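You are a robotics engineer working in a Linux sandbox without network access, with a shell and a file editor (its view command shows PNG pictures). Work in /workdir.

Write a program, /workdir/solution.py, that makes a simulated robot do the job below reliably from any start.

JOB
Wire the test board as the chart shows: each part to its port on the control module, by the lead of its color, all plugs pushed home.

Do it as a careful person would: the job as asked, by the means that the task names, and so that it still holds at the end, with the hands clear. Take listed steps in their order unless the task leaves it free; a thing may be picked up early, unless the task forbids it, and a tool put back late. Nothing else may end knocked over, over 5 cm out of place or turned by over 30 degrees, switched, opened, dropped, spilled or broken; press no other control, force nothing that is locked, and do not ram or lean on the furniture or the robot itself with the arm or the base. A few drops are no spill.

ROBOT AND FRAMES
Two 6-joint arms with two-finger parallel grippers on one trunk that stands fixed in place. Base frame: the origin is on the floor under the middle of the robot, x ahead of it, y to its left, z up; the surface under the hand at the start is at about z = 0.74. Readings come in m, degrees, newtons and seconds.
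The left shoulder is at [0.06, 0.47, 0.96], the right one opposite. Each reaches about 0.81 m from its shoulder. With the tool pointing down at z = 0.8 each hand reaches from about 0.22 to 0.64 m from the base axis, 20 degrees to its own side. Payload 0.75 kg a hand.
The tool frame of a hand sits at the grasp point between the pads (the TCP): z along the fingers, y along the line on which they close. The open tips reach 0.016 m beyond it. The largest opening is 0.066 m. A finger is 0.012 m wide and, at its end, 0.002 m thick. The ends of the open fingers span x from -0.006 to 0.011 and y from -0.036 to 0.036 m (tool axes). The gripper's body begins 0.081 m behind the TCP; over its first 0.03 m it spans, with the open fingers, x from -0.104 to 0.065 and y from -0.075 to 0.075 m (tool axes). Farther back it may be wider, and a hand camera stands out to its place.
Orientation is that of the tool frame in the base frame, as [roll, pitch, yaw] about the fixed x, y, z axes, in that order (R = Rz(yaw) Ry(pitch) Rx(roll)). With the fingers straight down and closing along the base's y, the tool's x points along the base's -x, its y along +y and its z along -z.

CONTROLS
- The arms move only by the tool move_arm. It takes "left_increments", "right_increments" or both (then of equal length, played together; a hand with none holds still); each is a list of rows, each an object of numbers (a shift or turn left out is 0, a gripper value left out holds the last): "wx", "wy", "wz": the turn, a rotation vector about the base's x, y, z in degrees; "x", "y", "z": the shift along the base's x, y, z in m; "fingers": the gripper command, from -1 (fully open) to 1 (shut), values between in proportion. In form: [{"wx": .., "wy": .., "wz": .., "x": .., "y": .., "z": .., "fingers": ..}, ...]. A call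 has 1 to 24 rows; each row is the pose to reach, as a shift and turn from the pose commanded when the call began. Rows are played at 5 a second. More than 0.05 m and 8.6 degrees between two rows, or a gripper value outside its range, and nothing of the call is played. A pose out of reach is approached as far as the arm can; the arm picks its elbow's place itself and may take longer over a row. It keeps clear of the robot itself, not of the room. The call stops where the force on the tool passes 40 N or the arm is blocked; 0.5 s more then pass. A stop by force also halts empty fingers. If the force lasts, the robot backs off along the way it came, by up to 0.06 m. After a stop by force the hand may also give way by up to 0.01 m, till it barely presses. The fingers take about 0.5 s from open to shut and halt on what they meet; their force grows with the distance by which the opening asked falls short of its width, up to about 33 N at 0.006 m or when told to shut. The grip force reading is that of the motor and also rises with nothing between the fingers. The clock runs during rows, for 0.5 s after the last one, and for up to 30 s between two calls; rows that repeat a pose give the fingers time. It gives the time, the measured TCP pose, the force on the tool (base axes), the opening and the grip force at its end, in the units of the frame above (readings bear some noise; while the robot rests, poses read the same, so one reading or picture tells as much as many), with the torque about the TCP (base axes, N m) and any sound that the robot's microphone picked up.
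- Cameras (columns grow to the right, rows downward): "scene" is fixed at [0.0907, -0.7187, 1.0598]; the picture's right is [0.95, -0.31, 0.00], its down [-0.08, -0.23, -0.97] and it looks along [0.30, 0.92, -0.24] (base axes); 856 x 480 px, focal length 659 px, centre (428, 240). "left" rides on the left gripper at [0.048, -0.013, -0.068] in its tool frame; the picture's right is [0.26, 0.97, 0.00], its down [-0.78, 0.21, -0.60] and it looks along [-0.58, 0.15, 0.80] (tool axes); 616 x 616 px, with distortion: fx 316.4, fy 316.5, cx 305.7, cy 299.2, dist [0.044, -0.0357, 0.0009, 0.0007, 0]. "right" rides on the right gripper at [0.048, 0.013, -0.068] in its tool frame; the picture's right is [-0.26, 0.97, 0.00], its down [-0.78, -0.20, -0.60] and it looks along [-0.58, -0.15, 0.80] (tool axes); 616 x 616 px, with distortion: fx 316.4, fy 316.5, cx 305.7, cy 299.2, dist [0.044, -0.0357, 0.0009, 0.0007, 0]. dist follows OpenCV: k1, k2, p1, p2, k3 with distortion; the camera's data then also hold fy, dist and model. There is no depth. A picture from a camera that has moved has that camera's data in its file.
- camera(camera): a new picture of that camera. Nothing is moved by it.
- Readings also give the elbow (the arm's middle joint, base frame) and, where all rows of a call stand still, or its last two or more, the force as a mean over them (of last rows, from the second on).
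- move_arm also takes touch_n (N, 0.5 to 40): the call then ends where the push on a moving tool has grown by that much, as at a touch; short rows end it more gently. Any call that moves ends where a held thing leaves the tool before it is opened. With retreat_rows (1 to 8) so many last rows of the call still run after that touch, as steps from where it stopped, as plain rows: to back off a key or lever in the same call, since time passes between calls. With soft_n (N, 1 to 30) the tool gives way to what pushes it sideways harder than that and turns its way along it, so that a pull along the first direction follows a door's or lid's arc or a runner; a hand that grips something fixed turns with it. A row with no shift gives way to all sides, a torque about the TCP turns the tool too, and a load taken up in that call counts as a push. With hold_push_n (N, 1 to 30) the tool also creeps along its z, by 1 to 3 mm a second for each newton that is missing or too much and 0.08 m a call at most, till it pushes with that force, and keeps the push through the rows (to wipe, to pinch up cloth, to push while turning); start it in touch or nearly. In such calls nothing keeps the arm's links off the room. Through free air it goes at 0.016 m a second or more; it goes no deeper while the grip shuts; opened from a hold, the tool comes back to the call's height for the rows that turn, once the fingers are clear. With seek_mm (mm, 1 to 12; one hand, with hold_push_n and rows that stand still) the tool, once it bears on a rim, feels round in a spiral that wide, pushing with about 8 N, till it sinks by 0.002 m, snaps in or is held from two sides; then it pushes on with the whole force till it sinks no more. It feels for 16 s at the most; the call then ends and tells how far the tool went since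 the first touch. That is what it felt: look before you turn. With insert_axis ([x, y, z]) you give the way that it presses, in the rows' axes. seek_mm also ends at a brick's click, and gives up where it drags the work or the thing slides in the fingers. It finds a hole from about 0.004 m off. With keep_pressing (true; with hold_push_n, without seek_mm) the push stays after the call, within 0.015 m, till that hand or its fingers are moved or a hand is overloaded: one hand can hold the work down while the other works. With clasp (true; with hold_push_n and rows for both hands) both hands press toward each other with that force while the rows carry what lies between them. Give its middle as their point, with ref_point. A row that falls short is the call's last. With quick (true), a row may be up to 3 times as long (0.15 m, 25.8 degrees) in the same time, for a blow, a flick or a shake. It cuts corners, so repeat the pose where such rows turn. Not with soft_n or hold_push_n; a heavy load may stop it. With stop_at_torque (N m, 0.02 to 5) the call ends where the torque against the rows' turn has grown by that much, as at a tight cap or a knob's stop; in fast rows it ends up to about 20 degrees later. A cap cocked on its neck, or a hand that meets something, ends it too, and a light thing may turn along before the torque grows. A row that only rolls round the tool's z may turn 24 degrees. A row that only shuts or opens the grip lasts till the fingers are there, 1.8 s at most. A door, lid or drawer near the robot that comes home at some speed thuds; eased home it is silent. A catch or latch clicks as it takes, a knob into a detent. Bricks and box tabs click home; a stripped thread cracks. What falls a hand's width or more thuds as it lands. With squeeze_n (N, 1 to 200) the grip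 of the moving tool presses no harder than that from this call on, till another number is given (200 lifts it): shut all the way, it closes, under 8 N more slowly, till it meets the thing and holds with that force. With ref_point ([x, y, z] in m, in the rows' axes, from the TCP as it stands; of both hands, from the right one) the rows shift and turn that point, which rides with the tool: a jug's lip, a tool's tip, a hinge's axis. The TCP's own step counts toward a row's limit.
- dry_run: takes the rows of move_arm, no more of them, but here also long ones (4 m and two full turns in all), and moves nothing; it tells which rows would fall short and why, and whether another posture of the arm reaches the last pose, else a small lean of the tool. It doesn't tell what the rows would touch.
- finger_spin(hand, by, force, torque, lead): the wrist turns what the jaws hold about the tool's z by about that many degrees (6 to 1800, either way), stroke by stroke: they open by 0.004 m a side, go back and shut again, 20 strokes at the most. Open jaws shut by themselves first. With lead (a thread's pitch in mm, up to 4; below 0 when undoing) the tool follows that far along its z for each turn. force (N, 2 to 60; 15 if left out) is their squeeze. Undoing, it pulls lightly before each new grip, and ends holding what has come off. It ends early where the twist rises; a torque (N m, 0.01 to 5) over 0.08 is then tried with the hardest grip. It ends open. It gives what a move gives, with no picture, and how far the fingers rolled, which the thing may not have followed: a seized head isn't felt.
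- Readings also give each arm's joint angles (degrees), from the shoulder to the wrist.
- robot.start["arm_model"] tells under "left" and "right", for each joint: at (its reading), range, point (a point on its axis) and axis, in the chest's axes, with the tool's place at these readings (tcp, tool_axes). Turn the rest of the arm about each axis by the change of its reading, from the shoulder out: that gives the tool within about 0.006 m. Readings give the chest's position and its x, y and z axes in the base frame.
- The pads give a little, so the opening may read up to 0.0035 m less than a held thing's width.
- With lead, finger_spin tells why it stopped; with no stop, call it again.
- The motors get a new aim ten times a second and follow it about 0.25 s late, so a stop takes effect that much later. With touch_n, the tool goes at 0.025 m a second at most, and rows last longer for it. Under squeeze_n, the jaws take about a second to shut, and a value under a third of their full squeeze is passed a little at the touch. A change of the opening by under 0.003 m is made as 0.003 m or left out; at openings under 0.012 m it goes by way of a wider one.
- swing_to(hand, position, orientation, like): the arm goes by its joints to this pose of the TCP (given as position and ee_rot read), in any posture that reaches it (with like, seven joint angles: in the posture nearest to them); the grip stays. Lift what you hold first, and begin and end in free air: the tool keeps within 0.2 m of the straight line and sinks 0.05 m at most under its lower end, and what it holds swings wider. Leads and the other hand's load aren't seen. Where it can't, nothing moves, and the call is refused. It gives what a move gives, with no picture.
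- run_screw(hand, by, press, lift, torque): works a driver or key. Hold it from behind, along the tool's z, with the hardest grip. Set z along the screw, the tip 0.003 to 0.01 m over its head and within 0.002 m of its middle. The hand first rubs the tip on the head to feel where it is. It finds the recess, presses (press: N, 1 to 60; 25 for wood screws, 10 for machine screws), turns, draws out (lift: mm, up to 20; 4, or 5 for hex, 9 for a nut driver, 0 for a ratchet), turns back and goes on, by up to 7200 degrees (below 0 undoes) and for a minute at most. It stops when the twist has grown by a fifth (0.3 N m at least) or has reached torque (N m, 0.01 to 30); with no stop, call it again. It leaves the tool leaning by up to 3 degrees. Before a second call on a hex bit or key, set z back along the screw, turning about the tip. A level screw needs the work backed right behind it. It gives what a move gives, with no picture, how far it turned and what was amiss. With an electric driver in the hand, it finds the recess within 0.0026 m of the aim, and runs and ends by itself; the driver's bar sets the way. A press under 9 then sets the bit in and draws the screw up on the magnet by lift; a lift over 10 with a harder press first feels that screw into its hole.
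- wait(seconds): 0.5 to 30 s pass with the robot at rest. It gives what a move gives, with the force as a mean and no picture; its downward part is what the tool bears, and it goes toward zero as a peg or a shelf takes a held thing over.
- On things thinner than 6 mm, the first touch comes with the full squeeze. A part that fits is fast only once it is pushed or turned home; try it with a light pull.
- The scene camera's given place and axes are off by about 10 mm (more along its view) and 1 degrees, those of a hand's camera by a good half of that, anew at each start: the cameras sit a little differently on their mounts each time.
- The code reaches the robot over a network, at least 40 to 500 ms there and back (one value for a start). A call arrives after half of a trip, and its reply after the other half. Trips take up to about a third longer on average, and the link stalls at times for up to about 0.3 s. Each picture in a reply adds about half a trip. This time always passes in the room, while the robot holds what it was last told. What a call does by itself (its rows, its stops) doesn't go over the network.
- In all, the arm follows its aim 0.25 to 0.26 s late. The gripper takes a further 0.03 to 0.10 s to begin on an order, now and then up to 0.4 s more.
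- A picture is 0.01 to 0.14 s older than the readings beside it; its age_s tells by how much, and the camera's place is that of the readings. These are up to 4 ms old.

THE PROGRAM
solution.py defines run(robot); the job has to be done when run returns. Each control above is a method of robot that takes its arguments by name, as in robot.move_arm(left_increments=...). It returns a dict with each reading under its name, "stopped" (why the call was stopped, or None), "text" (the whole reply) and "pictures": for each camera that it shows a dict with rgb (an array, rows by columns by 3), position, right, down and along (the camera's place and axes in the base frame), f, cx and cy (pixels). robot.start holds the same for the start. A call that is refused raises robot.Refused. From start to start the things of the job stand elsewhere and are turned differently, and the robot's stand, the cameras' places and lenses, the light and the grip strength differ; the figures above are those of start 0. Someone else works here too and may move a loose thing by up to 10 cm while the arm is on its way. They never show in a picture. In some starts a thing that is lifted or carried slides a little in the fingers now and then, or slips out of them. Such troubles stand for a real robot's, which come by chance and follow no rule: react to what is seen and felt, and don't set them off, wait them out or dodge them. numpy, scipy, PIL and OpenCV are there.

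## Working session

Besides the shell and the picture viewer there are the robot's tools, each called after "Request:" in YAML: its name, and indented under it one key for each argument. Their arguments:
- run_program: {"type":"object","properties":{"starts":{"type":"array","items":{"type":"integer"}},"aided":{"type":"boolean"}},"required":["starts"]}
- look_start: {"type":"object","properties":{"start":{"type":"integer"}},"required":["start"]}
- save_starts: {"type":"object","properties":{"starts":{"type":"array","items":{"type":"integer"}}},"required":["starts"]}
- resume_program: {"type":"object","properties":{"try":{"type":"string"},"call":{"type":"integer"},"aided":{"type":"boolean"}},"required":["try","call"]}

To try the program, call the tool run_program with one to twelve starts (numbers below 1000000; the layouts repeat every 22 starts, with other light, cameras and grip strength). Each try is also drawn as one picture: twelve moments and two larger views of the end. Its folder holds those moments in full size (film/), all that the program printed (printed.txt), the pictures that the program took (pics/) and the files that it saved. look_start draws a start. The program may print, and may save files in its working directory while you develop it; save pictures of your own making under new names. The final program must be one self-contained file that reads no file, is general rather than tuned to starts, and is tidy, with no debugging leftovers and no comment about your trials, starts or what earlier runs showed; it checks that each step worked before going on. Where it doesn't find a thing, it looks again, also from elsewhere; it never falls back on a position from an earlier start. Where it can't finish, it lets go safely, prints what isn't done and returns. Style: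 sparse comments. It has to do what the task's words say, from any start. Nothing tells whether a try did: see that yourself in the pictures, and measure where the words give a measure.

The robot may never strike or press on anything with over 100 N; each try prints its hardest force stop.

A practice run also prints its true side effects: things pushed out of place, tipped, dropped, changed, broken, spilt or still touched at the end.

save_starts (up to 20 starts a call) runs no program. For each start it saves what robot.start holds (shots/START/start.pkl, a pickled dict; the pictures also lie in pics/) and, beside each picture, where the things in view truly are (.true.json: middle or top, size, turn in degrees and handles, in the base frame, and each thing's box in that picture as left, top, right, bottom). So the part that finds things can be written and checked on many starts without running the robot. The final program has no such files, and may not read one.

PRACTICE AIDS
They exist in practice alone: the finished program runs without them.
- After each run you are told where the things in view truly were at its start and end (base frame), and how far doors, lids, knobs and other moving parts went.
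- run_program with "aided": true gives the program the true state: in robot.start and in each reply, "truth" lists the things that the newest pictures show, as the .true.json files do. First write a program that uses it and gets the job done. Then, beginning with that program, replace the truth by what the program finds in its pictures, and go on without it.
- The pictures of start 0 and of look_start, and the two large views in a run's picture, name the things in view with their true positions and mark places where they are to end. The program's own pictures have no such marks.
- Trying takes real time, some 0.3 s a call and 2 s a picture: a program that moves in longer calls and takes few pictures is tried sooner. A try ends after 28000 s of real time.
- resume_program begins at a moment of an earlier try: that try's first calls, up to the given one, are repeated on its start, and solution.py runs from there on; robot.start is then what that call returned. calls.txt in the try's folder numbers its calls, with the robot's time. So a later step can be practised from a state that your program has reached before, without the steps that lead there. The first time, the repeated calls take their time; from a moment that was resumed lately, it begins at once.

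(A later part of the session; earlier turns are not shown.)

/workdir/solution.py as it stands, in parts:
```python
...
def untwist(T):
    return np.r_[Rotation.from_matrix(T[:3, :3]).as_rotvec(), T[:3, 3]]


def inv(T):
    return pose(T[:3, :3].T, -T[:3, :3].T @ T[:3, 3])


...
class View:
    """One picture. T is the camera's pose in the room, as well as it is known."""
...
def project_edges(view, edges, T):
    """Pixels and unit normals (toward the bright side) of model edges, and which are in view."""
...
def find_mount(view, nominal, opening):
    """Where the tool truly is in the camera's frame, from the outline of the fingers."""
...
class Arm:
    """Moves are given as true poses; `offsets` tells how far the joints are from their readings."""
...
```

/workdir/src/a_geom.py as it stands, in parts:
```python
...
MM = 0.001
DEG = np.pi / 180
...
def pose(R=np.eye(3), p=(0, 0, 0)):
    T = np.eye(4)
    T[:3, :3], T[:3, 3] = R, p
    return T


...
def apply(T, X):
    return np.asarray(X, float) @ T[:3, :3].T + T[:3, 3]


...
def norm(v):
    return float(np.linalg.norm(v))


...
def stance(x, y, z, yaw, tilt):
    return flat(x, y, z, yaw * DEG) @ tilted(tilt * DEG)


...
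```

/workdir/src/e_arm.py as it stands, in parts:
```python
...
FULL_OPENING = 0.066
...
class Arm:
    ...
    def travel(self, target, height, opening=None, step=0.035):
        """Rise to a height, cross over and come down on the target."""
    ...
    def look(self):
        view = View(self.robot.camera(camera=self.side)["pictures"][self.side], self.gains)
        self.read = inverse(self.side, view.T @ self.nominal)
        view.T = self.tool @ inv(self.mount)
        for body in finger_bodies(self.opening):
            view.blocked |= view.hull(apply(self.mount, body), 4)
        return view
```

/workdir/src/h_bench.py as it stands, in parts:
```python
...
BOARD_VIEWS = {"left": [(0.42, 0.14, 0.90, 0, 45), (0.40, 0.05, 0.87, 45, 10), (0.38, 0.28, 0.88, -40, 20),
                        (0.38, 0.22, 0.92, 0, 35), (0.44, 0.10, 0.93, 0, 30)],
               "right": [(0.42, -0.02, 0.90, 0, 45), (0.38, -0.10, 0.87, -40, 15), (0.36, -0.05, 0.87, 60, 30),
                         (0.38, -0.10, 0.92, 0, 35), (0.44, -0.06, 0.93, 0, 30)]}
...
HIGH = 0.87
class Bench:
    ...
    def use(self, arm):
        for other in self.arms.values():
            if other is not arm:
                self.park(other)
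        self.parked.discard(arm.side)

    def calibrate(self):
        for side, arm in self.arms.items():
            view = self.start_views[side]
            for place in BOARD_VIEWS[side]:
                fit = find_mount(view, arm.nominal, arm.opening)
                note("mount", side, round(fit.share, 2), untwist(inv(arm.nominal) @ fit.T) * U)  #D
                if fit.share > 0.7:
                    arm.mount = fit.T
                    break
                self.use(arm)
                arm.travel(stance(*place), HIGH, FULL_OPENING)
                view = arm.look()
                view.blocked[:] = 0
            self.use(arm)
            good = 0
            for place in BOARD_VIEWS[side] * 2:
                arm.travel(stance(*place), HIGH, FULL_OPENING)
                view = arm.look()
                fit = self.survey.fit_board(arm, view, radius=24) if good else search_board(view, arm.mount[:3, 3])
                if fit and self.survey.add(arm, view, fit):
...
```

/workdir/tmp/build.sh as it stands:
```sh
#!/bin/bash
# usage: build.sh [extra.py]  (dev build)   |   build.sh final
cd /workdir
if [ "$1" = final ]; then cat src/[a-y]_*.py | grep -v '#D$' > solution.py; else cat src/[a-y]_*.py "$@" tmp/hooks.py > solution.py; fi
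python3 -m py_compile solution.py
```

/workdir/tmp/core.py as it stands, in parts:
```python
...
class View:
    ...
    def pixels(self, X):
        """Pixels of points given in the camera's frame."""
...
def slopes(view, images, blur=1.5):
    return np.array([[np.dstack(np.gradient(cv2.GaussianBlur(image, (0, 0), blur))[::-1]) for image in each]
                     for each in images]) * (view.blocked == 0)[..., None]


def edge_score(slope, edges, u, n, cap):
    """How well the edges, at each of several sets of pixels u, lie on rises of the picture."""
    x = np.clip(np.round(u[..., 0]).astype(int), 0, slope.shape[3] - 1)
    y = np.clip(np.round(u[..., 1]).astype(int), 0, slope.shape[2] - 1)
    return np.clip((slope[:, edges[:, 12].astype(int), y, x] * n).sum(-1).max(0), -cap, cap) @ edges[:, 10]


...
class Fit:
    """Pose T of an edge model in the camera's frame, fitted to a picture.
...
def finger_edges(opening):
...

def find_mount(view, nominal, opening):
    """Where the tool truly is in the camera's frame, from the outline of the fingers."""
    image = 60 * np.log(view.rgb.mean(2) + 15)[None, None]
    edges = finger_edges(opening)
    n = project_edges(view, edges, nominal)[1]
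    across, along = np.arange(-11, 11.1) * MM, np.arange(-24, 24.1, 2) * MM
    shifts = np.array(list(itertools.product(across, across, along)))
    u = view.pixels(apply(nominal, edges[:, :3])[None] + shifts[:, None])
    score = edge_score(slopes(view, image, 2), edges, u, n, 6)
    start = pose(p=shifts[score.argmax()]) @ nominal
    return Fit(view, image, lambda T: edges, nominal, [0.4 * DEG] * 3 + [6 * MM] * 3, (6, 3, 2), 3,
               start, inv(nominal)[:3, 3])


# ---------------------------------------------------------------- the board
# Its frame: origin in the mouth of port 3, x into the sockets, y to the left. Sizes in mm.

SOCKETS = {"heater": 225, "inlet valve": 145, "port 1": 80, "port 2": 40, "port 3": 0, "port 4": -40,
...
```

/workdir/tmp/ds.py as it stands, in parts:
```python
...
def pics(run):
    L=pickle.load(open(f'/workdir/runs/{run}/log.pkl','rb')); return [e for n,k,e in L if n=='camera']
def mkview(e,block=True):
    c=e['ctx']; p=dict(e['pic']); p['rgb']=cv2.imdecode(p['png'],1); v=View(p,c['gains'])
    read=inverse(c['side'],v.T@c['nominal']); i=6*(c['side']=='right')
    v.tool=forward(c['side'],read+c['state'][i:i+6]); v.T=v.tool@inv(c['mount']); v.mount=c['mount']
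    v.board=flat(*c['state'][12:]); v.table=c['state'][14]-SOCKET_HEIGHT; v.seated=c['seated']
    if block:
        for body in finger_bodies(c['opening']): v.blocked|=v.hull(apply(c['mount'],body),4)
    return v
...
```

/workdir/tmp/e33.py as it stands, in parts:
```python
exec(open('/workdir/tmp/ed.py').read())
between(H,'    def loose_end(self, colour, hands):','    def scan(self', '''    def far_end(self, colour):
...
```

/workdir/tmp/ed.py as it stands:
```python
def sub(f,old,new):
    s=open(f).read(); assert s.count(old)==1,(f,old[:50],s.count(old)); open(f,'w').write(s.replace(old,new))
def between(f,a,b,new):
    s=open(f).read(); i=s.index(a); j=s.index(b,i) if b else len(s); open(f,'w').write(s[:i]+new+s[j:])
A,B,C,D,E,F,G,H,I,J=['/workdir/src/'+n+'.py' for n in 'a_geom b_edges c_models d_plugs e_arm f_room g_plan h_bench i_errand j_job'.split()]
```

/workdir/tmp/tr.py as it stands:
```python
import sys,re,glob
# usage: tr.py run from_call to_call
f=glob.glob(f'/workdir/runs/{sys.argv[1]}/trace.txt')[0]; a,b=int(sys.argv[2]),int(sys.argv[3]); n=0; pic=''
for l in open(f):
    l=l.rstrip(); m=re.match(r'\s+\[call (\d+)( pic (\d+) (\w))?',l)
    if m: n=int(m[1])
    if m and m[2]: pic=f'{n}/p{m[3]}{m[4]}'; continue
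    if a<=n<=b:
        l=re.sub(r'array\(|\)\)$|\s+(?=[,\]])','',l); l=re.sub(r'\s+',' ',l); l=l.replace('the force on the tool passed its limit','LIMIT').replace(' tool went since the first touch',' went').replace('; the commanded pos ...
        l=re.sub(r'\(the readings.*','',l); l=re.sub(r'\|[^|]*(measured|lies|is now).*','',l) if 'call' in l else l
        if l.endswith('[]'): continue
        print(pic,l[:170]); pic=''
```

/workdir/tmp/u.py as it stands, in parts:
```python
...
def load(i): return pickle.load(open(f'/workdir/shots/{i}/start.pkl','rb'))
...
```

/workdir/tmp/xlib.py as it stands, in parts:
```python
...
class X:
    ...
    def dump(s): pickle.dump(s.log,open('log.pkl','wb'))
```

```bash
cd /workdir && cat tmp/ds.py && cat > tmp/mf.py <<'EOF'
import sys,pickle
exec(open('/workdir/solution.py').read().split('# ---- development hooks')[0])
note=lambda *a:None
U=np.array([57.3]*3+[1e3]*3); np.set_printoptions(suppress=True,precision=2,linewidth=200)
class R: pass
r=R(); r.start=pickle.load(open(f'/workdir/shots/{sys.argv[1]}/start.pkl','rb'))
side=sys.argv[2]
arm=Arm(r,side); view=View(r.start['pictures'][side])
fit=find_mount(view,arm.nominal,arm.opening)
print(fit.share,untwist(inv(arm.nominal)@fit.T)*U)
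im=np.clip(view.rgb[...,::-1]*1.0,0,255); im=(255*(im/255)**0.55).astype(np.uint8); im=cv2.resize(im,None,fx=2,fy=2)
u,n,s=project_edges(view,fit.edges,fit.T)
for p,g in zip(u,fit.good): cv2.circle(im,tuple(int(x) for x in p*2+0.5),2,(0,255,0) if g else (0,0,255),-1)
cv2.imwrite('/workdir/tmp/v.png',im)
EOF
python3 tmp/mf.py 81 left
```

```text
exec(''.join(l for f in 'a_geom b_edges c_models d_plugs'.split() for l in open(f'/workdir/src/{f}.py')))
import re,pickle
def u8(v): return np.clip(v.rgb,0,255).astype(np.uint8)
U=np.array([57.3,57.3,57.3,1e3,1e3,1e3])
def note(*a): pass
class FakeArm: pass
def pics(run):
    L=pickle.load(open(f'/workdir/runs/{run}/log.pkl','rb')); return [e for n,k,e in L if n=='camera']
def mkview(e,block=True):
    c=e['ctx']; p=dict(e['pic']); p['rgb']=cv2.imdecode(p['png'],1); v=View(p,c['gains'])
    read=inverse(c['side'],v.T@c['nominal']); i=6*(c['side']=='right')
    v.tool=forward(c['side'],read+c['state'][i:i+6]); v.T=v.tool@inv(c['mount']); v.mount=c['mount']
    v.board=flat(*c['state'][12:]); v.table=c['state'][14]-SOCKET_HEIGHT; v.seated=c['seated']
    if block:
        for body in finger_bodies(c['opening']): v.blocked|=v.hull(apply(c['mount'],body),4)
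    return v
def events(run):
    """(pic index, line, colour, take line)"""
    out=[]; pic=None; take=None
    for l in open(f'/workdir/runs/{run}/trace.txt'):
        m=re.match(r'\s+\[call (\d+) pic (\d+)',l)
        if m: pic=int(m[2]); continue
        if l.startswith(' take'): take=l.strip()
        out.append((pic,l.strip(),take))
    return out
def parse(s):
    m=re.search(r'\((-?\d+) (-?\d+) (-?\d+) \| r(-?\d+) p(-?\d+) h(-?\d+)\)',s); a=np.array(m.groups(),float)
    return pose(Rotation.from_euler('xyz',a[3:],degrees=True).as_matrix(),a[:3]*MM)@pose(p=-MIDDLE)
def show(P):
    m=apply(P,MIDDLE)*1e3; e=Rotation.from_matrix(P[:3,:3]).as_euler('xyz',degrees=True)
    return '(%.0f %.0f %.0f | r%.0f p%.0f h%.0f)'%(*m,*e)
def tile(view,fit,T=None,size=150,sc=2.4,text='',img=None):
    c=view.pixels(apply(fit.T if T is None else T,MIDDLE)); x0,y0=np.clip(c-size/2,0,616-size).astype(int)
    im=cv2.resize((u8(view) if img is None else img)[y0:y0+size,x0:x0+size],None,fx=sc,fy=sc,interpolation=cv2.INTER_CUBIC)
    if fit is not None:
        u=project_edges(view,fit.edges,fit.T)[0]
        for q,g in zip(u,fit.good): cv2.circle(im,tuple(np.round((q-[x0,y0]+.5)*sc-.5).astype(int)),1,(0,255,0) if g else (255,0,255),-1)
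    cv2.putText(im,text,(3,16),0,.5,(255,255,255),1); return im
0.8095238095238095 [  0.08  -0.18  -0.11   9.05  -0.68 -10.6 ]
```

View /workdir/tmp/v.png

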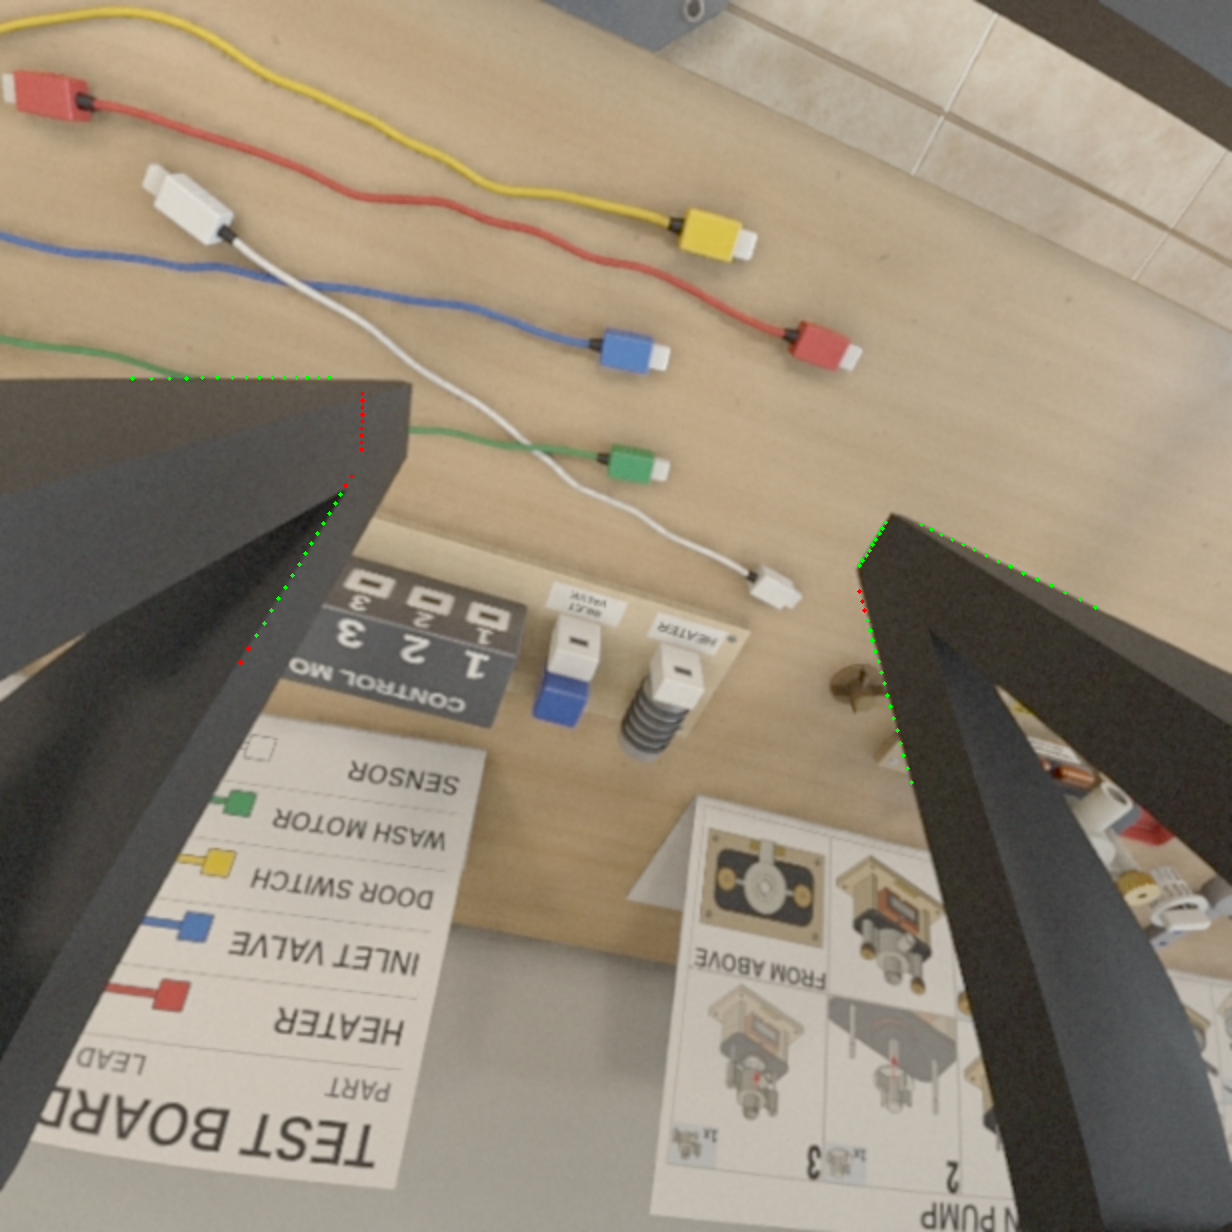

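```bash
cd /workdir && cat runs/026_start81/pics/000_left.json | head -c 600; echo; cat > tmp/mf2.py <<'EOF'
import sys,pickle,glob,json,time
from multiprocessing import Pool
exec(open('/workdir/tmp/ds.py').read())
np.set_printoptions(suppress=True,precision=1,linewidth=200)
def startview(run,side):
    p=json.load(open(f'/workdir/runs/{run}/pics/000_{side}.json')); p['rgb']=cv2.imread(f'/workdir/runs/{run}/pics/000_{side}.png')[...,::-1]
    return View(p)
def job(a):
    run,side=a
    P=[e for e in pics(run) if 'ctx' in e and e['ctx']['side']==side]
    if not P: return None
    nom=P[0]['ctx']['nominal']; used=P[-1]['ctx']['mount']
    views=[(startview(run,side),0.0661)]+[(mkview(e,False),e['ctx']['opening']) for e in P[:3]]+[(mkview(e,False),e['ctx']['opening']) for e in P if 0.028<e['ctx']['opening']<0.032][:3]
    return run,side,nom,used,[(np.uint8(np.clip(v.rgb,0,255)),v.focal,v.centre,v.dist,o) for v,o in views]
if __name__=='__main__':
    runs=[f.split('/')[-2] for f in sorted(glob.glob('/workdir/runs/0[12][0-9]_*/trace.txt')) if open(f).read(400).count('mount left')]
    with Pool(4) as p: D=[d for d in p.map(job,[(r,s) for r in runs for s in ('left','right')]) if d]
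    pickle.dump(D,open('/workdir/tmp/mounts.pkl','wb')); print(len(D))
EOF
nproc; free -g | head -2; time python3 tmp/mf2.py
```

```text
{"position": [0.2649, 0.1514, 1.1311], "right": [-0.2542, 0.967, 0.0158], "down": [0.7823, 0.196, 0.5912], "along": [0.5687, 0.1626, -0.8063], "f": 316.4, "cx": 305.7, "cy": 299.2, "fy": 316.5, "dist": [0.044, -0.0357, 0.0009, 0.0007, 0], "model": "radial", "age_s": 0.044}
2
               total        used        free      shared  buff/cache   available
Mem:               3           0           3           0           0           3
130
real	0m39.237s
user	0m50.362s
sys	0m14.692s
```

```bash
cd /workdir && cat > tmp/mf3.py <<'EOF'
import sys,pickle,time
exec(open('/workdir/tmp/ds.py').read())
np.set_printoptions(suppress=True,precision=1,linewidth=200)
D=pickle.load(open('/workdir/tmp/mounts.pkl','rb'))
def mk(t):
    rgb,f,c,d,o=t
    return View(dict(rgb=rgb,f=f[0],fy=f[1],cx=c[0],cy=c[1],dist=d,right=[1,0,0],down=[0,1,0],along=[0,0,1],position=[0,0,0])),o
def find_mount2(view, nominal, opening):
    image = 60 * np.log(view.rgb.mean(2) + 60)[None, None]
    edges = finger_edges(opening)
    n = project_edges(view, edges, nominal)[1]
    across, along = np.arange(-12, 12.1) * MM, np.arange(-28, 28.1, 2) * MM
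    shifts = np.array(list(itertools.product(across, across, along)))
    u = view.pixels(apply(nominal, edges[:, :3])[None] + shifts[:, None])
    score = edge_score(slopes(view, image, 3), edges, u, n, 6)
    fits = []
    for _ in range(5):
        best = shifts[score.argmax()]
        fits.append(Fit(view, image, lambda T: edges, nominal, [0.4 * DEG] * 3 + [6 * MM] * 3, (8, 5, 3, 2), 2,
                        pose(p=best) @ nominal, inv(nominal)[:3, 3]))
        score[np.linalg.norm(shifts - best, axis=1) < 4 * MM] = -np.inf
    return max(fits, key=lambda fit: fit.count)
if __name__=='__main__':
  for run,side,nom,used,V in D:
    out=[]
    for t in V:
        v,o=mk(t); f=find_mount2(v,nom,o)
        d=(f.T[:3,3]-used[:3,3])*1e3
        out.append('%.2f(%.1f %.1f %.1f)'%(f.share,*d))
    print(run,side[0],(used[:3,3]-nom[:3,3])*1e3,' '.join(out),flush=True)
EOF
time python3 tmp/mf3.py > tmp/mf3.txt; cut -c1-230 tmp/mf3.txt | tail -64
```

```text
021_start12 l [-0.5 -4.6 -1.9] 1.00(-0.0 -0.1 0.2) 0.99(-0.0 0.0 -0.0) 0.96(0.0 -0.0 -0.0) 1.00(0.0 -0.0 -0.0) 0.94(0.0 -0.2 0.6) 0.86(-0.0 -0.1 0.2) 0.86(-0.0 -0.1 0.1)
021_start12 r [ 3.3  2.1 -1.7] 1.00(0.0 -0.1 0.3) 0.98(0.0 -0.0 -0.0) 1.00(0.0 -0.1 0.1) 0.87(0.0 -0.0 0.1) 0.99(-0.0 -0.2 0.6) 1.00(-0.0 -0.2 0.6) 1.00(0.0 -0.2 0.6)
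021_start17 l [ 3.4 -3.5 -6.3] 1.00(0.0 -0.1 0.2) 0.98(0.0 -0.0 0.0) 0.96(0.0 -0.0 0.0) 1.00(0.0 0.0 0.0) 0.92(0.0 -0.3 0.8) 1.00(-0.0 -0.1 0.1) 1.00(-0.0 -0.0 0.0)
021_start17 r [-2.  -0.3 -7.6] 1.00(-0.0 -0.1 0.2) 0.99(0.0 0.0 -0.0) 1.00(0.0 -0.1 0.1) 0.92(-0.0 -0.0 0.1) 0.92(-0.1 -0.2 0.9) 0.86(-0.1 -0.3 1.0) 1.00(-0.1 -0.2 0.9)
021_start20 l [-3.3 -1.3  7.2] 0.99(-0.0 -0.1 0.2) 1.00(-0.1 0.0 -0.0) 0.90(-0.0 -0.0 0.0) 0.99(-0.0 -0.0 0.0) 0.99(-0.1 -0.1 0.2) 0.99(-0.1 -0.1 0.3) 1.00(-0.1 -0.1 0.4)
021_start20 r [4.4 3.4 0.9] 0.99(0.0 -0.1 0.2) 1.00(0.1 -0.0 0.1) 0.98(0.1 -0.0 0.1) 0.94(0.1 -0.1 0.2) 1.00(0.0 -0.2 0.5) 0.81(0.0 -0.1 0.4) 0.99(0.0 -0.1 0.4)
021_start3 l [ 1.6 -2.2  4.1] 0.96(-0.0 -0.1 0.5) 0.92(-0.1 0.1 -0.2) 0.77(0.0 0.0 -0.1) 1.00(-0.0 0.0 -0.0) 1.00(-0.1 -0.1 0.3) 1.00(-0.0 -0.1 0.3) 1.00(-0.0 -0.0 0.0)
021_start3 r [  2.    3.9 -10.1] 0.93(0.0 -0.1 0.3) 0.98(-0.0 -0.0 0.1) 0.77(0.1 0.1 0.1) 0.89(0.0 -0.0 0.1) 0.92(-0.1 -0.1 0.7) 0.95(-0.2 -0.1 0.7) 1.00(-0.2 -0.2 1.2)
021_start4 l [-6.1  6.1 -0.5] 0.98(-0.0 -0.0 0.2) 0.96(-0.0 -0.0 0.1) 0.88(-0.0 0.0 0.0) 0.92(-0.0 -0.1 0.1) 1.00(-0.0 -0.2 0.7) 1.00(-0.0 -0.2 0.8) 1.00(-0.0 -0.2 0.8)
021_start4 r [ 2.1  2.9 -3.8] 1.00(0.0 -0.1 0.3) 0.98(0.0 0.0 -0.0) 0.98(-0.0 -0.1 0.2) 0.90(0.0 -0.1 0.1) 0.93(-0.0 -0.1 0.6) 0.92(-0.0 -0.2 0.7) 1.00(-0.0 -0.2 0.9)
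021_start5 l [ 5.5  0.3 11.7] 0.98(0.0 -0.1 0.5) 0.99(-0.1 0.0 -0.1) 0.93(0.0 -0.1 0.1) 0.99(-0.0 -0.0 0.0) 0.90(-0.1 0.0 -0.1) 0.95(-0.1 0.0 -0.1) 0.86(-0.2 0.1 -0.8)
021_start5 r [-1.5  0.7 -5.3] 0.96(0.0 -0.1 0.4) 1.00(0.1 0.0 -0.0) 0.96(0.1 -0.1 0.1) 0.93(0.0 0.0 -0.0) 0.95(-0.0 -0.2 0.5) 0.88(-0.1 -0.2 0.6) 1.00(-0.0 -0.2 0.6)
021_start6 l [0.3 1.  6.1] 0.99(0.0 -0.1 0.4) 1.00(-0.1 0.0 -0.0) 0.99(-0.0 -0.0 0.0) 0.98(-0.0 -0.0 0.1) 1.00(-0.0 -0.1 0.7) 0.99(0.0 -0.2 0.8) 0.92(-0.0 -0.2 0.6)
021_start6 r [ 0.2 -3.8  1. ] 0.96(0.0 -0.1 0.4) 0.94(0.0 -0.0 0.1) 0.96(0.1 -0.1 0.1) 0.83(0.0 -0.0 0.0) 1.00(0.0 -0.2 0.6) 0.89(0.0 -0.1 0.4) 1.00(0.1 -0.2 0.7)
021_start9 l [-0.3  0.9 11.1] 0.90(0.0 -0.1 0.3) 1.00(-0.0 0.0 -0.0) 0.86(0.0 -0.1 0.1) 0.96(0.0 -0.0 0.0) 0.99(0.0 -0.2 0.7) 0.99(0.0 -0.1 0.5) 0.96(0.0 -0.2 0.6)
021_start9 r [ -1.1   6.3 -11.8] 0.98(-0.0 -0.1 0.2) 0.98(-0.0 0.0 0.0) 0.88(0.0 -0.1 0.2) 0.92(-0.0 -0.0 0.0) 0.94(-0.1 -0.1 0.6) 0.86(-0.1 -0.2 0.7) 0.89(-0.1 -0.2 0.8)
022_start24 l [ 4.9  6.4 -4.4] 0.93(0.0 -0.1 0.4) 0.90(-0.0 0.0 -0.0) 0.79(0.1 -0.0 0.1) 0.95(0.0 -0.1 0.2) 0.99(0.1 -0.1 0.6) 1.00(0.1 -0.1 0.6) 0.96(0.1 -0.2 1.1)
022_start24 r [-1.8  7.3 -0.9] 0.93(-0.0 -0.1 0.4) 0.98(0.1 -0.0 -0.0) 0.94(0.0 -0.1 0.1) 0.85(0.0 -0.1 0.1) 0.98(0.0 -0.1 0.4) 0.81(0.0 -0.0 0.1) 0.99(0.0 -0.1 0.8)
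022_start27 l [4.2 0.5 3. ] 0.95(0.0 -0.1 0.3) 0.94(-0.0 0.0 0.0) 0.81(0.0 -0.0 0.1) 0.96(0.0 0.0 -0.0) 0.96(-0.0 -0.0 0.1) 0.98(0.0 -0.0 0.0) 0.98(0.0 -0.1 0.6)
022_start27 r [ 5.2 -2.6  0. ] 0.98(0.0 -0.1 0.2) 0.99(0.0 0.0 -0.0) 0.95(-0.0 -0.1 0.1) 0.82(-0.1 0.0 -0.0) 0.96(-0.0 -0.1 0.3) 0.98(-0.1 -0.1 0.2) 0.93(-0.0 -0.2 0.9)
022_start36 l [0.6 0.6 9.1] 0.98(0.0 -0.1 0.3) 0.96(-0.1 -0.0 0.1) 0.92(0.0 -0.1 0.1) 0.98(-0.0 -0.1 0.1) 1.00(0.0 -0.1 0.4) 0.92(0.0 -0.1 0.2) 0.93(0.0 -0.1 0.2)
022_start36 r [ -8.    8.4 -16.1] 0.89(-0.0 -0.0 0.2) 0.98(0.0 0.0 -0.0) 0.82(0.0 -0.1 0.1) 0.93(-0.0 0.0 -0.1) 0.94(-0.1 -0.0 0.4) 0.89(-0.1 -0.1 0.4) 0.98(-0.0 -0.0 0.2)
022_start37 l [3.8 3.6 5.3] 0.98(0.0 -0.1 0.5) 0.98(-0.1 -0.0 -0.1) 0.94(0.0 -0.0 -0.0) 0.99(-0.0 -0.1 0.0) 1.00(-0.1 0.0 0.0) 0.96(-0.1 0.0 -0.1) 0.98(-0.1 -0.1 0.1)
022_start37 r [ 4.9 -0.7 -3.2] 0.98(0.0 -0.1 0.4) 0.95(0.0 -0.0 0.1) 1.00(0.0 0.0 0.0) 0.80(0.1 -0.0 0.2) 0.93(-0.0 -0.2 0.8) 0.92(-0.0 -0.2 0.8) 0.99(-0.0 -0.1 0.7)
022_start38 l [ 0.1  1.7 11.8] 0.98(-0.0 -0.1 0.4) 0.93(-0.1 0.1 -0.1) 0.82(-0.0 0.0 0.1) 0.90(-0.1 -0.0 0.1) 0.99(-0.1 -0.1 0.6) 0.96(-0.1 -0.1 0.7) 0.94(-0.1 -0.2 0.7)
022_start38 r [ 3.2  0.6 -4.8] 1.00(-0.0 -0.1 0.4) 1.00(0.0 0.0 -0.0) 0.96(0.0 -0.1 0.1) 0.93(-0.0 -0.0 0.0) 0.98(-0.0 -0.3 0.9) 0.90(-0.1 -0.3 1.0) 1.00(-0.0 -0.2 0.7)
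022_start42 l [-1.8  5.9  5.1] 0.94(-0.0 -0.1 0.3) 1.00(-0.1 -0.0 0.1) 0.89(-0.0 0.0 0.0) 0.96(0.0 -0.0 0.1) 1.00(-0.0 -0.1 0.5) 1.00(-0.0 -0.1 0.5) 1.00(-0.0 -0.0 0.3)
022_start42 r [-3.4  5.1 18.1] 0.98(-0.0 -0.1 0.3) 0.99(0.0 0.0 -0.1) 0.99(0.0 -0.0 0.1) 0.88(-0.0 -0.0 0.1) 0.95(-0.1 -0.3 1.0) 0.75(-0.0 -0.2 0.5) 0.98(-0.0 -0.1 0.3)
022_start45 l [-0.5 -0.9  7.4] 0.96(-0.0 -0.1 0.3) 0.96(-0.1 -0.0 0.1) 0.86(0.0 -0.0 0.1) 0.98(0.0 -0.0 -0.0) 1.00(-0.1 -0.1 0.3) 1.00(-0.0 -0.1 0.3) 1.00(-0.0 -0.1 0.3)
022_start45 r [-6.3 -0.2  0.4] 0.99(-0.0 -0.1 0.3) 0.98(-0.0 -0.0 0.1) 0.95(0.0 -0.1 0.1) 0.95(0.0 -0.0 0.2) 0.89(-0.1 -0.1 0.3) 0.85(-0.1 -0.1 0.3) 0.88(-0.1 -0.1 0.2)
022_start51 l [ 4.6 -1.8 13. ] 0.82(0.0 -0.1 0.4) 0.96(-0.0 0.1 -0.2) 0.90(-0.0 0.1 -0.1) 0.99(-0.0 0.1 -0.1) 0.98(0.0 -0.0 0.4) 0.96(0.0 -0.0 0.4) 0.85(-0.6 1.0 -4.0)
022_start51 r [ 0.7 -2.7 15.7] 1.00(-0.0 -0.1 0.4) 1.00(0.0 0.0 -0.1) 1.00(0.0 -0.0 0.1) 0.80(-0.0 0.0 -0.1) 1.00(-0.0 -0.2 0.8) 0.89(-0.0 -0.2 0.9) 0.94(-0.0 -0.0 -0.1)
022_start53 l [-1.9 -6.1  2.2] 0.76(-0.0 -0.0 0.2) 0.98(0.0 -0.1 0.0) 0.76(-0.0 -0.1 -0.1) 0.87(0.0 -0.2 0.1) 1.00(0.1 -0.3 0.6) 0.99(0.2 -0.4 0.8) 1.00(0.1 -0.2 0.4)
022_start53 r [1.2 0.8 1.8] 0.99(-0.0 -0.1 0.2) 1.00(0.0 0.0 0.0) 0.96(0.0 -0.1 0.1) 0.89(-0.0 0.0 -0.0) 0.90(-0.0 -0.2 0.8) 0.85(-0.1 -0.2 0.7) 1.00(-0.1 -0.1 0.4)
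022_start54 l [-3.4  0.8  8.5] 0.98(-0.0 -0.1 0.5) 0.89(-0.1 -0.0 0.0) 0.73(-0.0 0.1 -0.0) 0.98(-0.1 -0.1 0.1) 1.00(-0.1 -0.1 0.6) 1.00(-0.1 -0.2 0.7) 0.92(-0.1 -0.3 1.0)
022_start54 r [ 0.7 -3.   0.3] 0.86(-0.0 -0.1 0.4) 0.99(-0.0 0.1 -0.0) 0.92(-0.0 -0.0 0.1) 0.82(-0.0 -0.0 0.1) 0.96(-0.0 -0.2 0.7) 0.98(-0.1 -0.2 0.7) 1.00(-0.0 -0.2 0.8)
022_start62 l [-3.1  3.2 -1. ] 1.00(-0.0 -0.1 0.3) 0.94(-0.1 -0.0 0.1) 0.94(-0.1 -0.1 0.2) 0.95(-0.0 -0.0 0.1) 0.96(-0.0 -0.1 0.6) 0.95(-0.0 -0.1 0.4) 1.00(0.0 0.1 -0.7)
022_start62 r [ 0.4 -3.1 -8.3] 1.00(-0.0 -0.1 0.2) 0.99(-0.0 -0.0 0.0) 0.99(0.0 -0.0 0.0) 0.85(-0.0 0.0 -0.0) 1.00(-0.0 -0.2 0.6) 1.00(-0.0 -0.2 0.6) 0.94(-0.0 -0.0 -0.0)
022_start65 l [ 2.7  4.6 -2.3] 0.92(0.0 -0.1 0.2) 0.99(-0.0 -0.0 0.0) 0.79(0.0 -0.0 -0.0) 0.92(0.0 -0.0 0.0) 0.99(-0.1 -0.2 0.5) 1.00(-0.1 -0.2 0.5) 1.00(-0.1 -0.2 0.5)
022_start65 r [ 0.4 -0.6  0.2] 1.00(-0.0 -0.1 0.2) 1.00(0.0 0.0 -0.0) 0.99(0.0 -0.0 0.1) 0.92(-0.0 -0.0 0.0) 1.00(-0.0 -0.2 0.7) 0.83(-0.0 -0.2 0.7) 0.71(0.0 -0.2 0.6)
026_start66 l [-2.3  0.6  5.7] 0.95(-0.0 -0.1 0.2) 0.98(-0.0 0.0 0.1) 0.75(0.1 0.0 0.1) 0.93(-0.0 -0.0 0.1) 1.00(0.0 -0.1 0.6) 1.00(0.0 -0.1 0.4) 0.98(0.0 -0.1 0.4)
026_start66 r [ 4.9 -7.9 -8.7] 1.00(0.0 -0.1 0.2) 0.95(0.0 0.0 -0.1) 0.89(-0.0 -0.0 0.0) 0.70(0.1 -0.2 0.3) 0.95(0.1 -0.3 0.6) 0.99(0.1 -0.3 0.6) 0.85(0.1 -0.2 0.4)
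026_start67 l [-2.8  0.5 -0.4] 0.98(-0.0 -0.1 0.4) 0.99(-0.1 -0.0 0.1) 0.92(-0.0 -0.0 0.1) 0.94(-0.0 -0.0 0.1) 0.99(-0.0 -0.1 0.4) 1.00(-0.1 -0.1 0.5) 1.00(-0.1 -0.1 0.4)
026_start67 r [-2.3 -5.1  1.3] 1.00(-0.0 -0.1 0.4) 0.98(0.0 -0.0 0.1) 0.96(0.0 -0.1 0.1) 0.88(-0.0 -0.0 0.1) 0.90(-0.0 -0.3 0.8) 1.00(-0.1 -0.3 0.9) 0.89(-0.0 -0.2 0.7)
026_start68 l [-3.  -3.  -9.3] 1.00(-0.0 -0.0 0.1) 0.99(-0.1 -0.0 0.0) 0.83(-0.0 -0.0 0.1) 0.96(-0.0 -0.1 0.2) 1.00(-0.1 -0.1 0.3) 0.99(-0.1 -0.0 -0.1) 1.00(-0.1 -0.0 -0.1)
026_start68 r [-3.4 -4.1 -3.6] 0.96(0.0 -0.0 0.1) 0.99(0.0 0.0 0.0) 0.98(0.0 -0.0 0.1) 0.73(0.0 -0.3 0.5) 1.00(-0.1 -0.1 0.3) 0.76(-0.1 -0.1 0.4) 0.95(-0.1 -0.0 -0.0)
026_start71 l [0.8 2.1 0.4] 0.94(-0.0 -0.1 0.2) 0.90(0.0 -0.0 0.0) 0.75(0.1 -0.1 0.3) 0.99(0.0 0.0 -0.0) 0.99(0.0 -0.1 0.4) 0.98(0.0 -0.1 0.4) 0.95(0.0 -0.1 0.5)
026_start71 r [ 2.6 -2.3  0.3] 1.00(0.0 -0.1 0.3) 1.00(0.1 0.1 -0.1) 1.00(0.1 -0.0 -0.0) 0.87(0.0 0.0 -0.1) 0.96(0.0 -0.0 0.1) 0.96(0.0 -0.0 0.1) 0.88(0.0 -0.2 0.5)
026_start75 l [-1.1 -1.2 12.6] 0.92(-0.0 -0.1 0.4) 0.98(-0.0 -0.0 0.0) 0.83(-0.0 -0.1 0.1) 0.96(-0.0 -0.1 0.1) 1.00(-0.0 -0.2 0.8) 0.94(-0.0 -0.2 0.7) 0.80(-0.0 -0.3 0.9)
026_start75 r [  4.9   0.8 -16.3] 1.00(0.0 -0.1 0.4) 1.00(0.0 0.0 -0.0) 0.99(0.0 -0.1 0.2) 0.89(-0.0 -0.0 0.0) 0.96(-0.0 -0.2 0.8) 0.96(-0.0 -0.2 0.7) 1.00(-0.0 -0.2 0.8)
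026_start76 l [-0.3  6.5  9.1] 0.99(-0.0 -0.1 0.3) 0.99(-0.2 0.0 -0.0) 0.77(0.0 -0.1 0.0) 0.93(-0.0 -0.0 0.2) 0.94(-0.1 0.1 -0.1) 0.99(-0.1 0.0 -0.0) 0.92(-0.1 -0.1 0.1)
026_start76 r [ 9.3 -3.1 -1.8] 1.00(0.0 -0.1 0.2) 0.98(-0.0 0.0 -0.1) 0.83(0.1 -0.0 0.0) 0.92(0.1 -0.0 -0.0) 0.96(0.1 -0.2 0.5) 0.98(0.1 -0.2 0.4) 1.00(0.1 -0.1 0.1)
026_start80 l [-0.2  6.4 -4.3] 1.00(-0.0 -0.1 0.1) 0.95(-0.0 -0.0 0.1) 0.92(-0.0 -0.0 0.1) 0.96(0.0 -0.0 0.0) 0.99(0.0 -0.1 0.4) 0.96(0.0 -0.2 0.7) 0.96(0.1 -0.0 -0.2)
026_start80 r [-1.2  0.8  7.5] 0.96(-0.0 -0.0 0.1) 1.00(0.0 0.0 -0.0) 0.98(0.0 -0.1 0.2) 0.79(-0.0 0.0 -0.0) 0.96(-0.1 -0.1 0.3) 0.92(-0.1 -0.2 0.5) 0.96(-0.1 0.0 -0.3)
026_start81 l [  1.7  -0.8 -13.8] 0.98(2.9 -1.8 7.2) 0.98(2.9 -1.8 7.2) 0.96(2.9 -1.8 7.1) 0.99(2.9 -1.8 7.2) 1.00(2.9 -1.9 7.7) 1.00(2.8 -1.8 7.3) 0.99(2.8 -1.8 7.3)
026_start81 r [-0.5  2.4 -1.2] 0.99(-0.0 -0.0 0.1) 0.96(-0.0 -0.0 -0.0) 0.98(0.0 -0.0 0.0) 0.86(-0.0 0.0 0.0) 0.90(-0.1 -0.2 0.9) 0.90(-0.1 -0.2 0.9) 1.00(-0.1 -0.2 0.9)
026_start82 l [ 5.4  1.7 -8.4] 0.93(0.0 -0.0 0.2) 0.96(-0.0 -0.1 0.1) 0.80(0.0 -0.1 0.2) 0.93(-0.0 0.0 -0.0) 0.99(0.1 -0.2 0.6) 0.98(0.1 -0.1 0.6) 1.00(0.1 -0.1 0.6)
026_start82 r [1.5 1.4 2.4] 0.98(0.0 -0.1 0.2) 1.00(0.0 0.0 -0.0) 1.00(0.0 -0.1 0.2) 0.87(-0.0 -0.0 0.1) 0.89(-0.1 -0.2 0.8) 0.85(-0.1 -0.2 0.9) 0.92(-0.1 -0.2 0.8)
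026_start84 l [  0.8  -1.2 -11.9] 0.93(0.0 -0.0 0.1) 0.98(0.0 0.0 -0.1) 0.94(0.0 -0.0 0.1) 0.99(0.0 -0.0 0.0) 0.99(0.1 -0.2 0.8) 0.92(0.1 -0.3 0.8) 0.94(0.1 -0.1 0.4)
026_start84 r [ 3.3 -2.6 -3.1] 0.98(0.0 -0.0 0.1) 0.98(-0.0 -0.0 0.0) 0.99(0.0 -0.0 0.0) 0.86(0.0 0.0 -0.0) 1.00(0.1 -0.2 0.8) 1.00(0.0 -0.2 0.8) 0.99(0.0 -0.2 0.6)
026_start86 l [-0.6  0.4  3. ] 0.93(-0.0 -0.0 0.1) 0.99(-0.1 -0.0 0.1) 0.94(0.0 -0.1 0.2) 1.00(-0.0 -0.0 0.0) 1.00(-0.1 -0.1 0.5) 1.00(-0.1 -0.2 0.6) 1.00(-0.1 0.1 -0.6)
026_start86 r [-6.   4.7  5.4] 1.00(-0.0 -0.0 0.1) 0.98(0.0 0.0 -0.0) 0.99(0.0 -0.1 0.1) 0.86(0.0 0.0 0.0) 0.92(0.1 -0.1 0.5) 0.73(0.4 0.2 -1.2) 0.96(0.1 -0.1 0.4)
026_start87 l [-4.3 -3.8 24.6] 0.92(-0.0 -0.1 0.2) 0.98(-0.0 0.1 -0.1) 0.76(0.0 -0.0 0.0) 0.92(-0.1 -0.1 0.2) 0.98(-0.1 -0.1 0.4) 1.00(-0.0 -0.1 0.2) 1.00(-0.0 -0.1 0.3)
026_start87 r [-2.8  2.  13.3] 1.00(-0.0 -0.1 0.3) 0.98(0.1 0.0 -0.1) 0.95(0.1 -0.1 0.1) 0.90(0.0 -0.0 -0.0) 0.93(0.0 0.0 -0.3) 0.77(0.5 0.8 -3.7) 1.00(-0.0 -0.1 0.5)
real	6m48.606s
user	6m45.789s
sys	0m44.681s
```

```bash
cd /workdir && python3 - <<'EOF'
import re
for l in open('/workdir/tmp/mf3.txt'):
    F=re.findall(r'(\d\.\d\d)\((\S+) (\S+) (\S+)\)',l)
    if max(abs(float(x)) for f in F[:4] for x in f[1:])>0.9: print(l[:200])
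EOF
cat > tmp/e34.py <<'EOF'
exec(open('/workdir/tmp/ed.py').read())
between(C,'def find_mount(','# ---------------------------------------------------------------- the board','''def find_mount(view, nominal, opening):
    """Where the tool truly is in the camera's frame, from the outline of the fingers."""
    image = 60 * np.log(view.rgb.mean(2) + 60)[None, None]
    edges = finger_edges(opening)
    across, along = np.arange(-15, 15.1) * MM, np.arange(-34, 34.1, 2) * MM
    shifts = np.array(list(itertools.product(across, across, along)))
    u = view.pixels(apply(nominal, edges[:, :3])[None] + shifts[:, None])
    score, fits = edge_score(slopes(view, image, 3), edges, u, project_edges(view, edges, nominal)[1], 6), []
    for _ in range(6):
        best = shifts[score.argmax()]
        score[np.linalg.norm(shifts - best, axis=1) < 4 * MM] = -np.inf
        fits.append(Fit(view, image, lambda T: edges, nominal, [0.4 * DEG] * 3 + [6 * MM] * 3, (8, 5, 3, 2), 2,
                        pose(p=best) @ nominal, inv(nominal)[:3, 3]))
    return max(fits, key=lambda fit: fit.count)


''')
between(H,'    def calibrate(self):','            self.use(arm)\n            good = 0','''    def find_fingers(self, arm):
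        """Learn how the hand's camera sits, from the picture that shows the fingers best."""
        fits = [find_mount(self.start_views[arm.side], arm.nominal, arm.opening)]
        for place in BOARD_VIEWS[arm.side]:
            if fits[-1].share > 0.92:
                break
            arm.travel(stance(*place), HIGH, FULL_OPENING)
            view = arm.look()
            view.blocked[:] = 0
            fits.append(find_mount(view, arm.nominal, arm.opening))
        arm.mount = max(fits, key=lambda fit: fit.share).T
        note("mount", arm.side, [round(fit.share, 2) for fit in fits], untwist(inv(arm.nominal) @ arm.mount) * U)  #D

    def calibrate(self):
        for side, arm in self.arms.items():
''')
sub(H,'''            self.use(arm)
            good = 0''','''            self.use(arm)
            self.find_fingers(arm)
            good = 0''')
EOF
python3 tmp/e34.py && tmp/build.sh && python3 tmp/mf.py 81 left && sed -n '/def find_fingers/,/def fit_board/p' src/h_bench.py
```

```text
017_start21 l [ 1.8 -1.6 11.1] 0.96(-0.0 -0.1 0.4) 0.99(-0.0 0.0 -0.1) 0.70(-1.9 1.1 -6.6) 0.92(0.0 0.0 -0.0) 1.00(-0.0 -0.1 0.3) 1.00(-0.0 -0.1 0.3) 1.00(-0.0 -0.3 1.1)

026_start81 l [  1.7  -0.8 -13.8] 0.98(2.9 -1.8 7.2) 0.98(2.9 -1.8 7.2) 0.96(2.9 -1.8 7.1) 0.99(2.9 -1.8 7.2) 1.00(2.9 -1.9 7.7) 1.00(2.8 -1.8 7.3) 0.99(2.8 -1.8 7.3)

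0.9761904761904762 [-0.48 -0.18  0.68  7.03  2.85 -3.71]
    def find_fingers(self, arm):
        """Learn how the hand's camera sits, from the picture that shows the fingers best."""
        fits = [find_mount(self.start_views[arm.side], arm.nominal, arm.opening)]
        for place in BOARD_VIEWS[arm.side]:
            if fits[-1].share > 0.92:
                break
            arm.travel(stance(*place), HIGH, FULL_OPENING)
            view = arm.look()
            view.blocked[:] = 0
            fits.append(find_mount(view, arm.nominal, arm.opening))
        arm.mount = max(fits, key=lambda fit: fit.share).T
        note("mount", arm.side, [round(fit.share, 2) for fit in fits], untwist(inv(arm.nominal) @ arm.mount) * U)  #D

    def calibrate(self):
        for side, arm in self.arms.items():
            self.use(arm)
            self.find_fingers(arm)
            good = 0
            for place in BOARD_VIEWS[side] * 2:
                arm.travel(stance(*place), HIGH, FULL_OPENING)
                view = arm.look()
                fit = self.survey.fit_board(arm, view, radius=24) if good else search_board(view, arm.mount[:3, 3])
                if fit and self.survey.add(arm, view, fit):
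                    gains = None if good else white_gains(view, fit)
                    arm.gains = arm.gains if gains is None else gains
                    good += 1
                if good == 3:
                    break
            if not good:
                raise Failed("the board was not found")
            arm.travel(stance(0.44, 0.15 if side == "left" else -0.15, 0.86, 0, 15), HIGH)
            arm.feel_dead_band()
        note("board", self.survey.state[12:] * [1e3, 1e3, 1e3, 57.3], self.survey.state[:12] / DEG)  #D

    def fit_board(self, arm, view):
```

```bash
cd /workdir && python3 tmp/tr.py 026_start66 44 102 | cut -c1-230 | grep -v "look \|sees\|checkpoint"; echo; python3 tmp/tr.py 026_start66 172 190 | cut -c1-200 | grep -v "look \|sees\|checkpoint"; echo;  python3 tmp/tr.py 026_start66 314 330 | cut -c1-250 | grep -v "look \|sees\|checkpoint"
```

```text
  take green (411 -87 743 | r-0 p-0 h-83) right 10 for wash motor
48/p11r  refit 0.89 True (422 -80 748 | r-1 p0 h-84) [10.2 7. 5.3]
  place (0.0, 10, (None, 0.03, 0)) (0.0, 10)
50/p12r  refit 0.96 True (422 -79 749 | r-1 p1 h-84) [0.5 0.4 0.8]
  miss [-1.2 -1.8 0.2] [1.0, 1.5, 2.7]
  grip 0.0168
54/p13r  in hand 0.87 [(68, 81), (21, 21)] [ 0.1 0.6 -0.5 -1.4 -0.1 0.5]
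  draped 0
  pad [-14.1 0. -0.1] ease 8.0
56/p14r  in hand 0.91 [(72, 81), (21, 21)] [-0. 0.6 -0.3 -0.2 0. -0.]
  board None plug [ -0.1 0.7 -0.1 -34.1 0.7 -0.5]
  pad [-14. -0.1 -0.2] ease 8.0
58/p15r  in hand 0.93 [(74, 81), (21, 21)] [-0. -0.2 -0.2 -0.1 -0.1 0.2]
  board None plug [ 0.4 -0.3 -0.4 -26. 0.5 1.4]
  pad [-13.9 -0.1 -0.4] ease 8.0
60/p16r  in hand 0.95 [(76, 81), (21, 21)] [ 0. 0.3 -0. 0. -0. -0.2]
  board None plug [ -0.2 0.2 -0.3 -21.8 -0.4 -1.7]
  press 5 [ 6.1 -3.3 2.4] [-0.2 -0.4 -0.1] [-9.5, -4.6, 1.6] 60.2
  press 11 [ 6.1 -1.2 0.4] [-0.1 -0.3 -0.2] [-5.1, 7.4, 0.2] 60.6
  press 16 [ 6.4 -0.1 1.2] [-0.5 0. -0.2] [-14.7, 2.3, 0.0] 61.1
  press 22 [6.3 0.3 0.7] [-0.2 -0.3 -0.1] [-15.5, 7.6, 0.2] 60.9
  [call 66] stopped in row 10 (right hand): the arm was blocked
  press 26 [ 5.9 -0.2 0.8] [-0.3 -0.2 -0.2] [-1.2, -1.5, 0.1] 60.8
  [call 67] stopped in row 7 (right hand): LIMIT at 40 N 
  press 28 [ 6.2 2.6 -3.] [-0.6 0.2 -0.2] [-2.0, -1.6, -0.3] 62.0
  [call 68] stopped in row 8 (right hand): LIMIT at 40 N 
  press 31 [ 6.1 3.3 -4.6] [-0.5 0. -0.1] [-3.7, -5.0, 0.2] 62.1
70/p17r  in hand 0.98 [(79, 81), (21, 21)] [-0. -0.5 0. -0.2 -0. 0.2]
 FAILED green wash motor the plug did not go home
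  spot (408 -34 744 | r0 p0 h0) 0
  miss [ 0.4 -0.4 -0.1] [0.9, 1.2, 5.3]
  take green (403 -123 743 | r-1 p1 h-46) right 40 for wash motor
79/p19r  refit 0.99 True (407 -124 745 | r1 p2 h-45) [ 3.6 -0.7 2.]
  place (1.5, 35, (None, 0.0245, 0)) (6.75, 40)
81/p20r  refit 0.98 True (406 -124 746 | r-1 p2 h-46) [-0.7 -0.5 0.7]
  miss [0.7 0.8 0.2] [-3.7, -5.5, 3.2]
  grip 0.0168
85/p21r  in hand 0.98 [(78, 80), (21, 21)] [ 0.1 2.1 -0.3 0.3 -0.1 0.1]
  draped 0
  pad [-17.8 -0. -0.2] ease 8.0
87/p22r  in hand 0.93 [(73, 80), (21, 21)] [-0. -0. -0.1 -0.1 0. 0.1]
  board (133, 0.87, (3, 13)) plug [ 0.8 -0.1 0.7 -37.5 7.4 4.6]
  pad [-17.7 -0.1 -0.3] ease 8.0
89/p23r  in hand 0.86 [(71, 80), (16, 21)] [-0. -0.1 -0.2 0.3 -0.1 -0.1]
  board (129, 0.87, (8, 18)) plug [ -0.3 -0. -0.8 -26.8 -3.1 -1.9]
  pad [-18. -0.1 -0.2] ease 8.0
91/p24r  in hand 0.91 [(74, 80), (18, 21)] [-0.1 -0. 0. -0.2 0. 0.1]
  board (153, 0.88, (0, 10)) plug [ 0.3 -0. 0.2 -20.3 1.8 0.5]
  press 5 [3.3 0.9 0.6] [ 0.2 -0. 0.3] [-8.1, -5.5, 1.8] 54.3
  press 6 [3.9 0.8 0.5] [ 0.2 -0.1 0.4] [4.5, 10.2, -7.3] 54.3
  press 11 [7.2 1.2 0.5] [-0.1 -0.3 0.5] [-3.5, 8.1, -6.0] 54.8
  [call 96] heard: snap
  press 16 [11.2 1.6 0.6] [-0.2 -0.2 0.7] [-9.8, 4.0, -6.9] 55.1
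  press 18 [11.4 1.7 0.5] [ 0.1 -0.3 0.2] [-14.2, 2.8, -4.0] 55.2
 SEATED green wash motor 187

  take blue (319 -48 744 | r-1 p0 h-90) left 20 for port 1
176/p43l  refit 0.99 True (320 -46 740 | r-0 p1 h-89) [ 1.1 1.3 -3.6]
  place (0.0, 20, (None, 0.0245, 0)) (0.75, 20)
178/p44l  refit 0.94 True (320 -45 741 | r-1 p1 h-90) [-0.2 0.8 1.]
  miss [ 6.6 -4.7 13.7] [-5.2, 11.0, 17.3]
 FAILED blue port 1 the fingers did not get down
  take blue (320 -52 744 | r-1 p-1 h-95) left 40 for port 1
188/p46l  refit 0.93 True (321 -51 741 | r-1 p-0 h-95) [ 1.1 1.8 -3.2]
  place (0.25, 40, (None, 0.03, 0)) (0.25, 40)
190/p47l  refit 0.94 True (321 -50 741 | r-1 p0 h-95) [0.2 0.4 0.4]
  miss [-0.9 -2.2 -0.1] [-3.3, 7.4, 5.3]
  grip 0.0168

  take yellow (207 -171 744 | r-0 p-0 h-89) None {} for door switch
  tug yellow (207 -171 744 | r-0 p-0 h-89) right [ 206. -118. 736.] yaw -41 tilt 24 opening 0.033 [103.4 37.6 0.]
317/p81r  cable 4.3 -3.0
  miss [ 3.4 -0.9 6.1] [-6.0, -14.8, 26.3]
  [call 320] stopped in row 1 (right hand): LIMIT at 57 N 
  grip 0.0288
 FAILED yellow door switch the fingers did not close on the right thing
  take yellow (246 -155 743 | r2 p0 h-49) right 0 for door switch
327/p83r  refit 0.99 True (248 -156 745 | r-0 p1 h-50) [ 1.9 -1.4 2.3]
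  place (0.0, 0, (None, 0.03, 0)) (0.0, 0)
329/p84r  refit 0.97 True (248 -156 746 | r-0 p1 h-49) [0.3 0. 0.6]
  miss [-0. -0.2 0.7] [0.2, 1.5, 1.9]
  grip 0.0168
```

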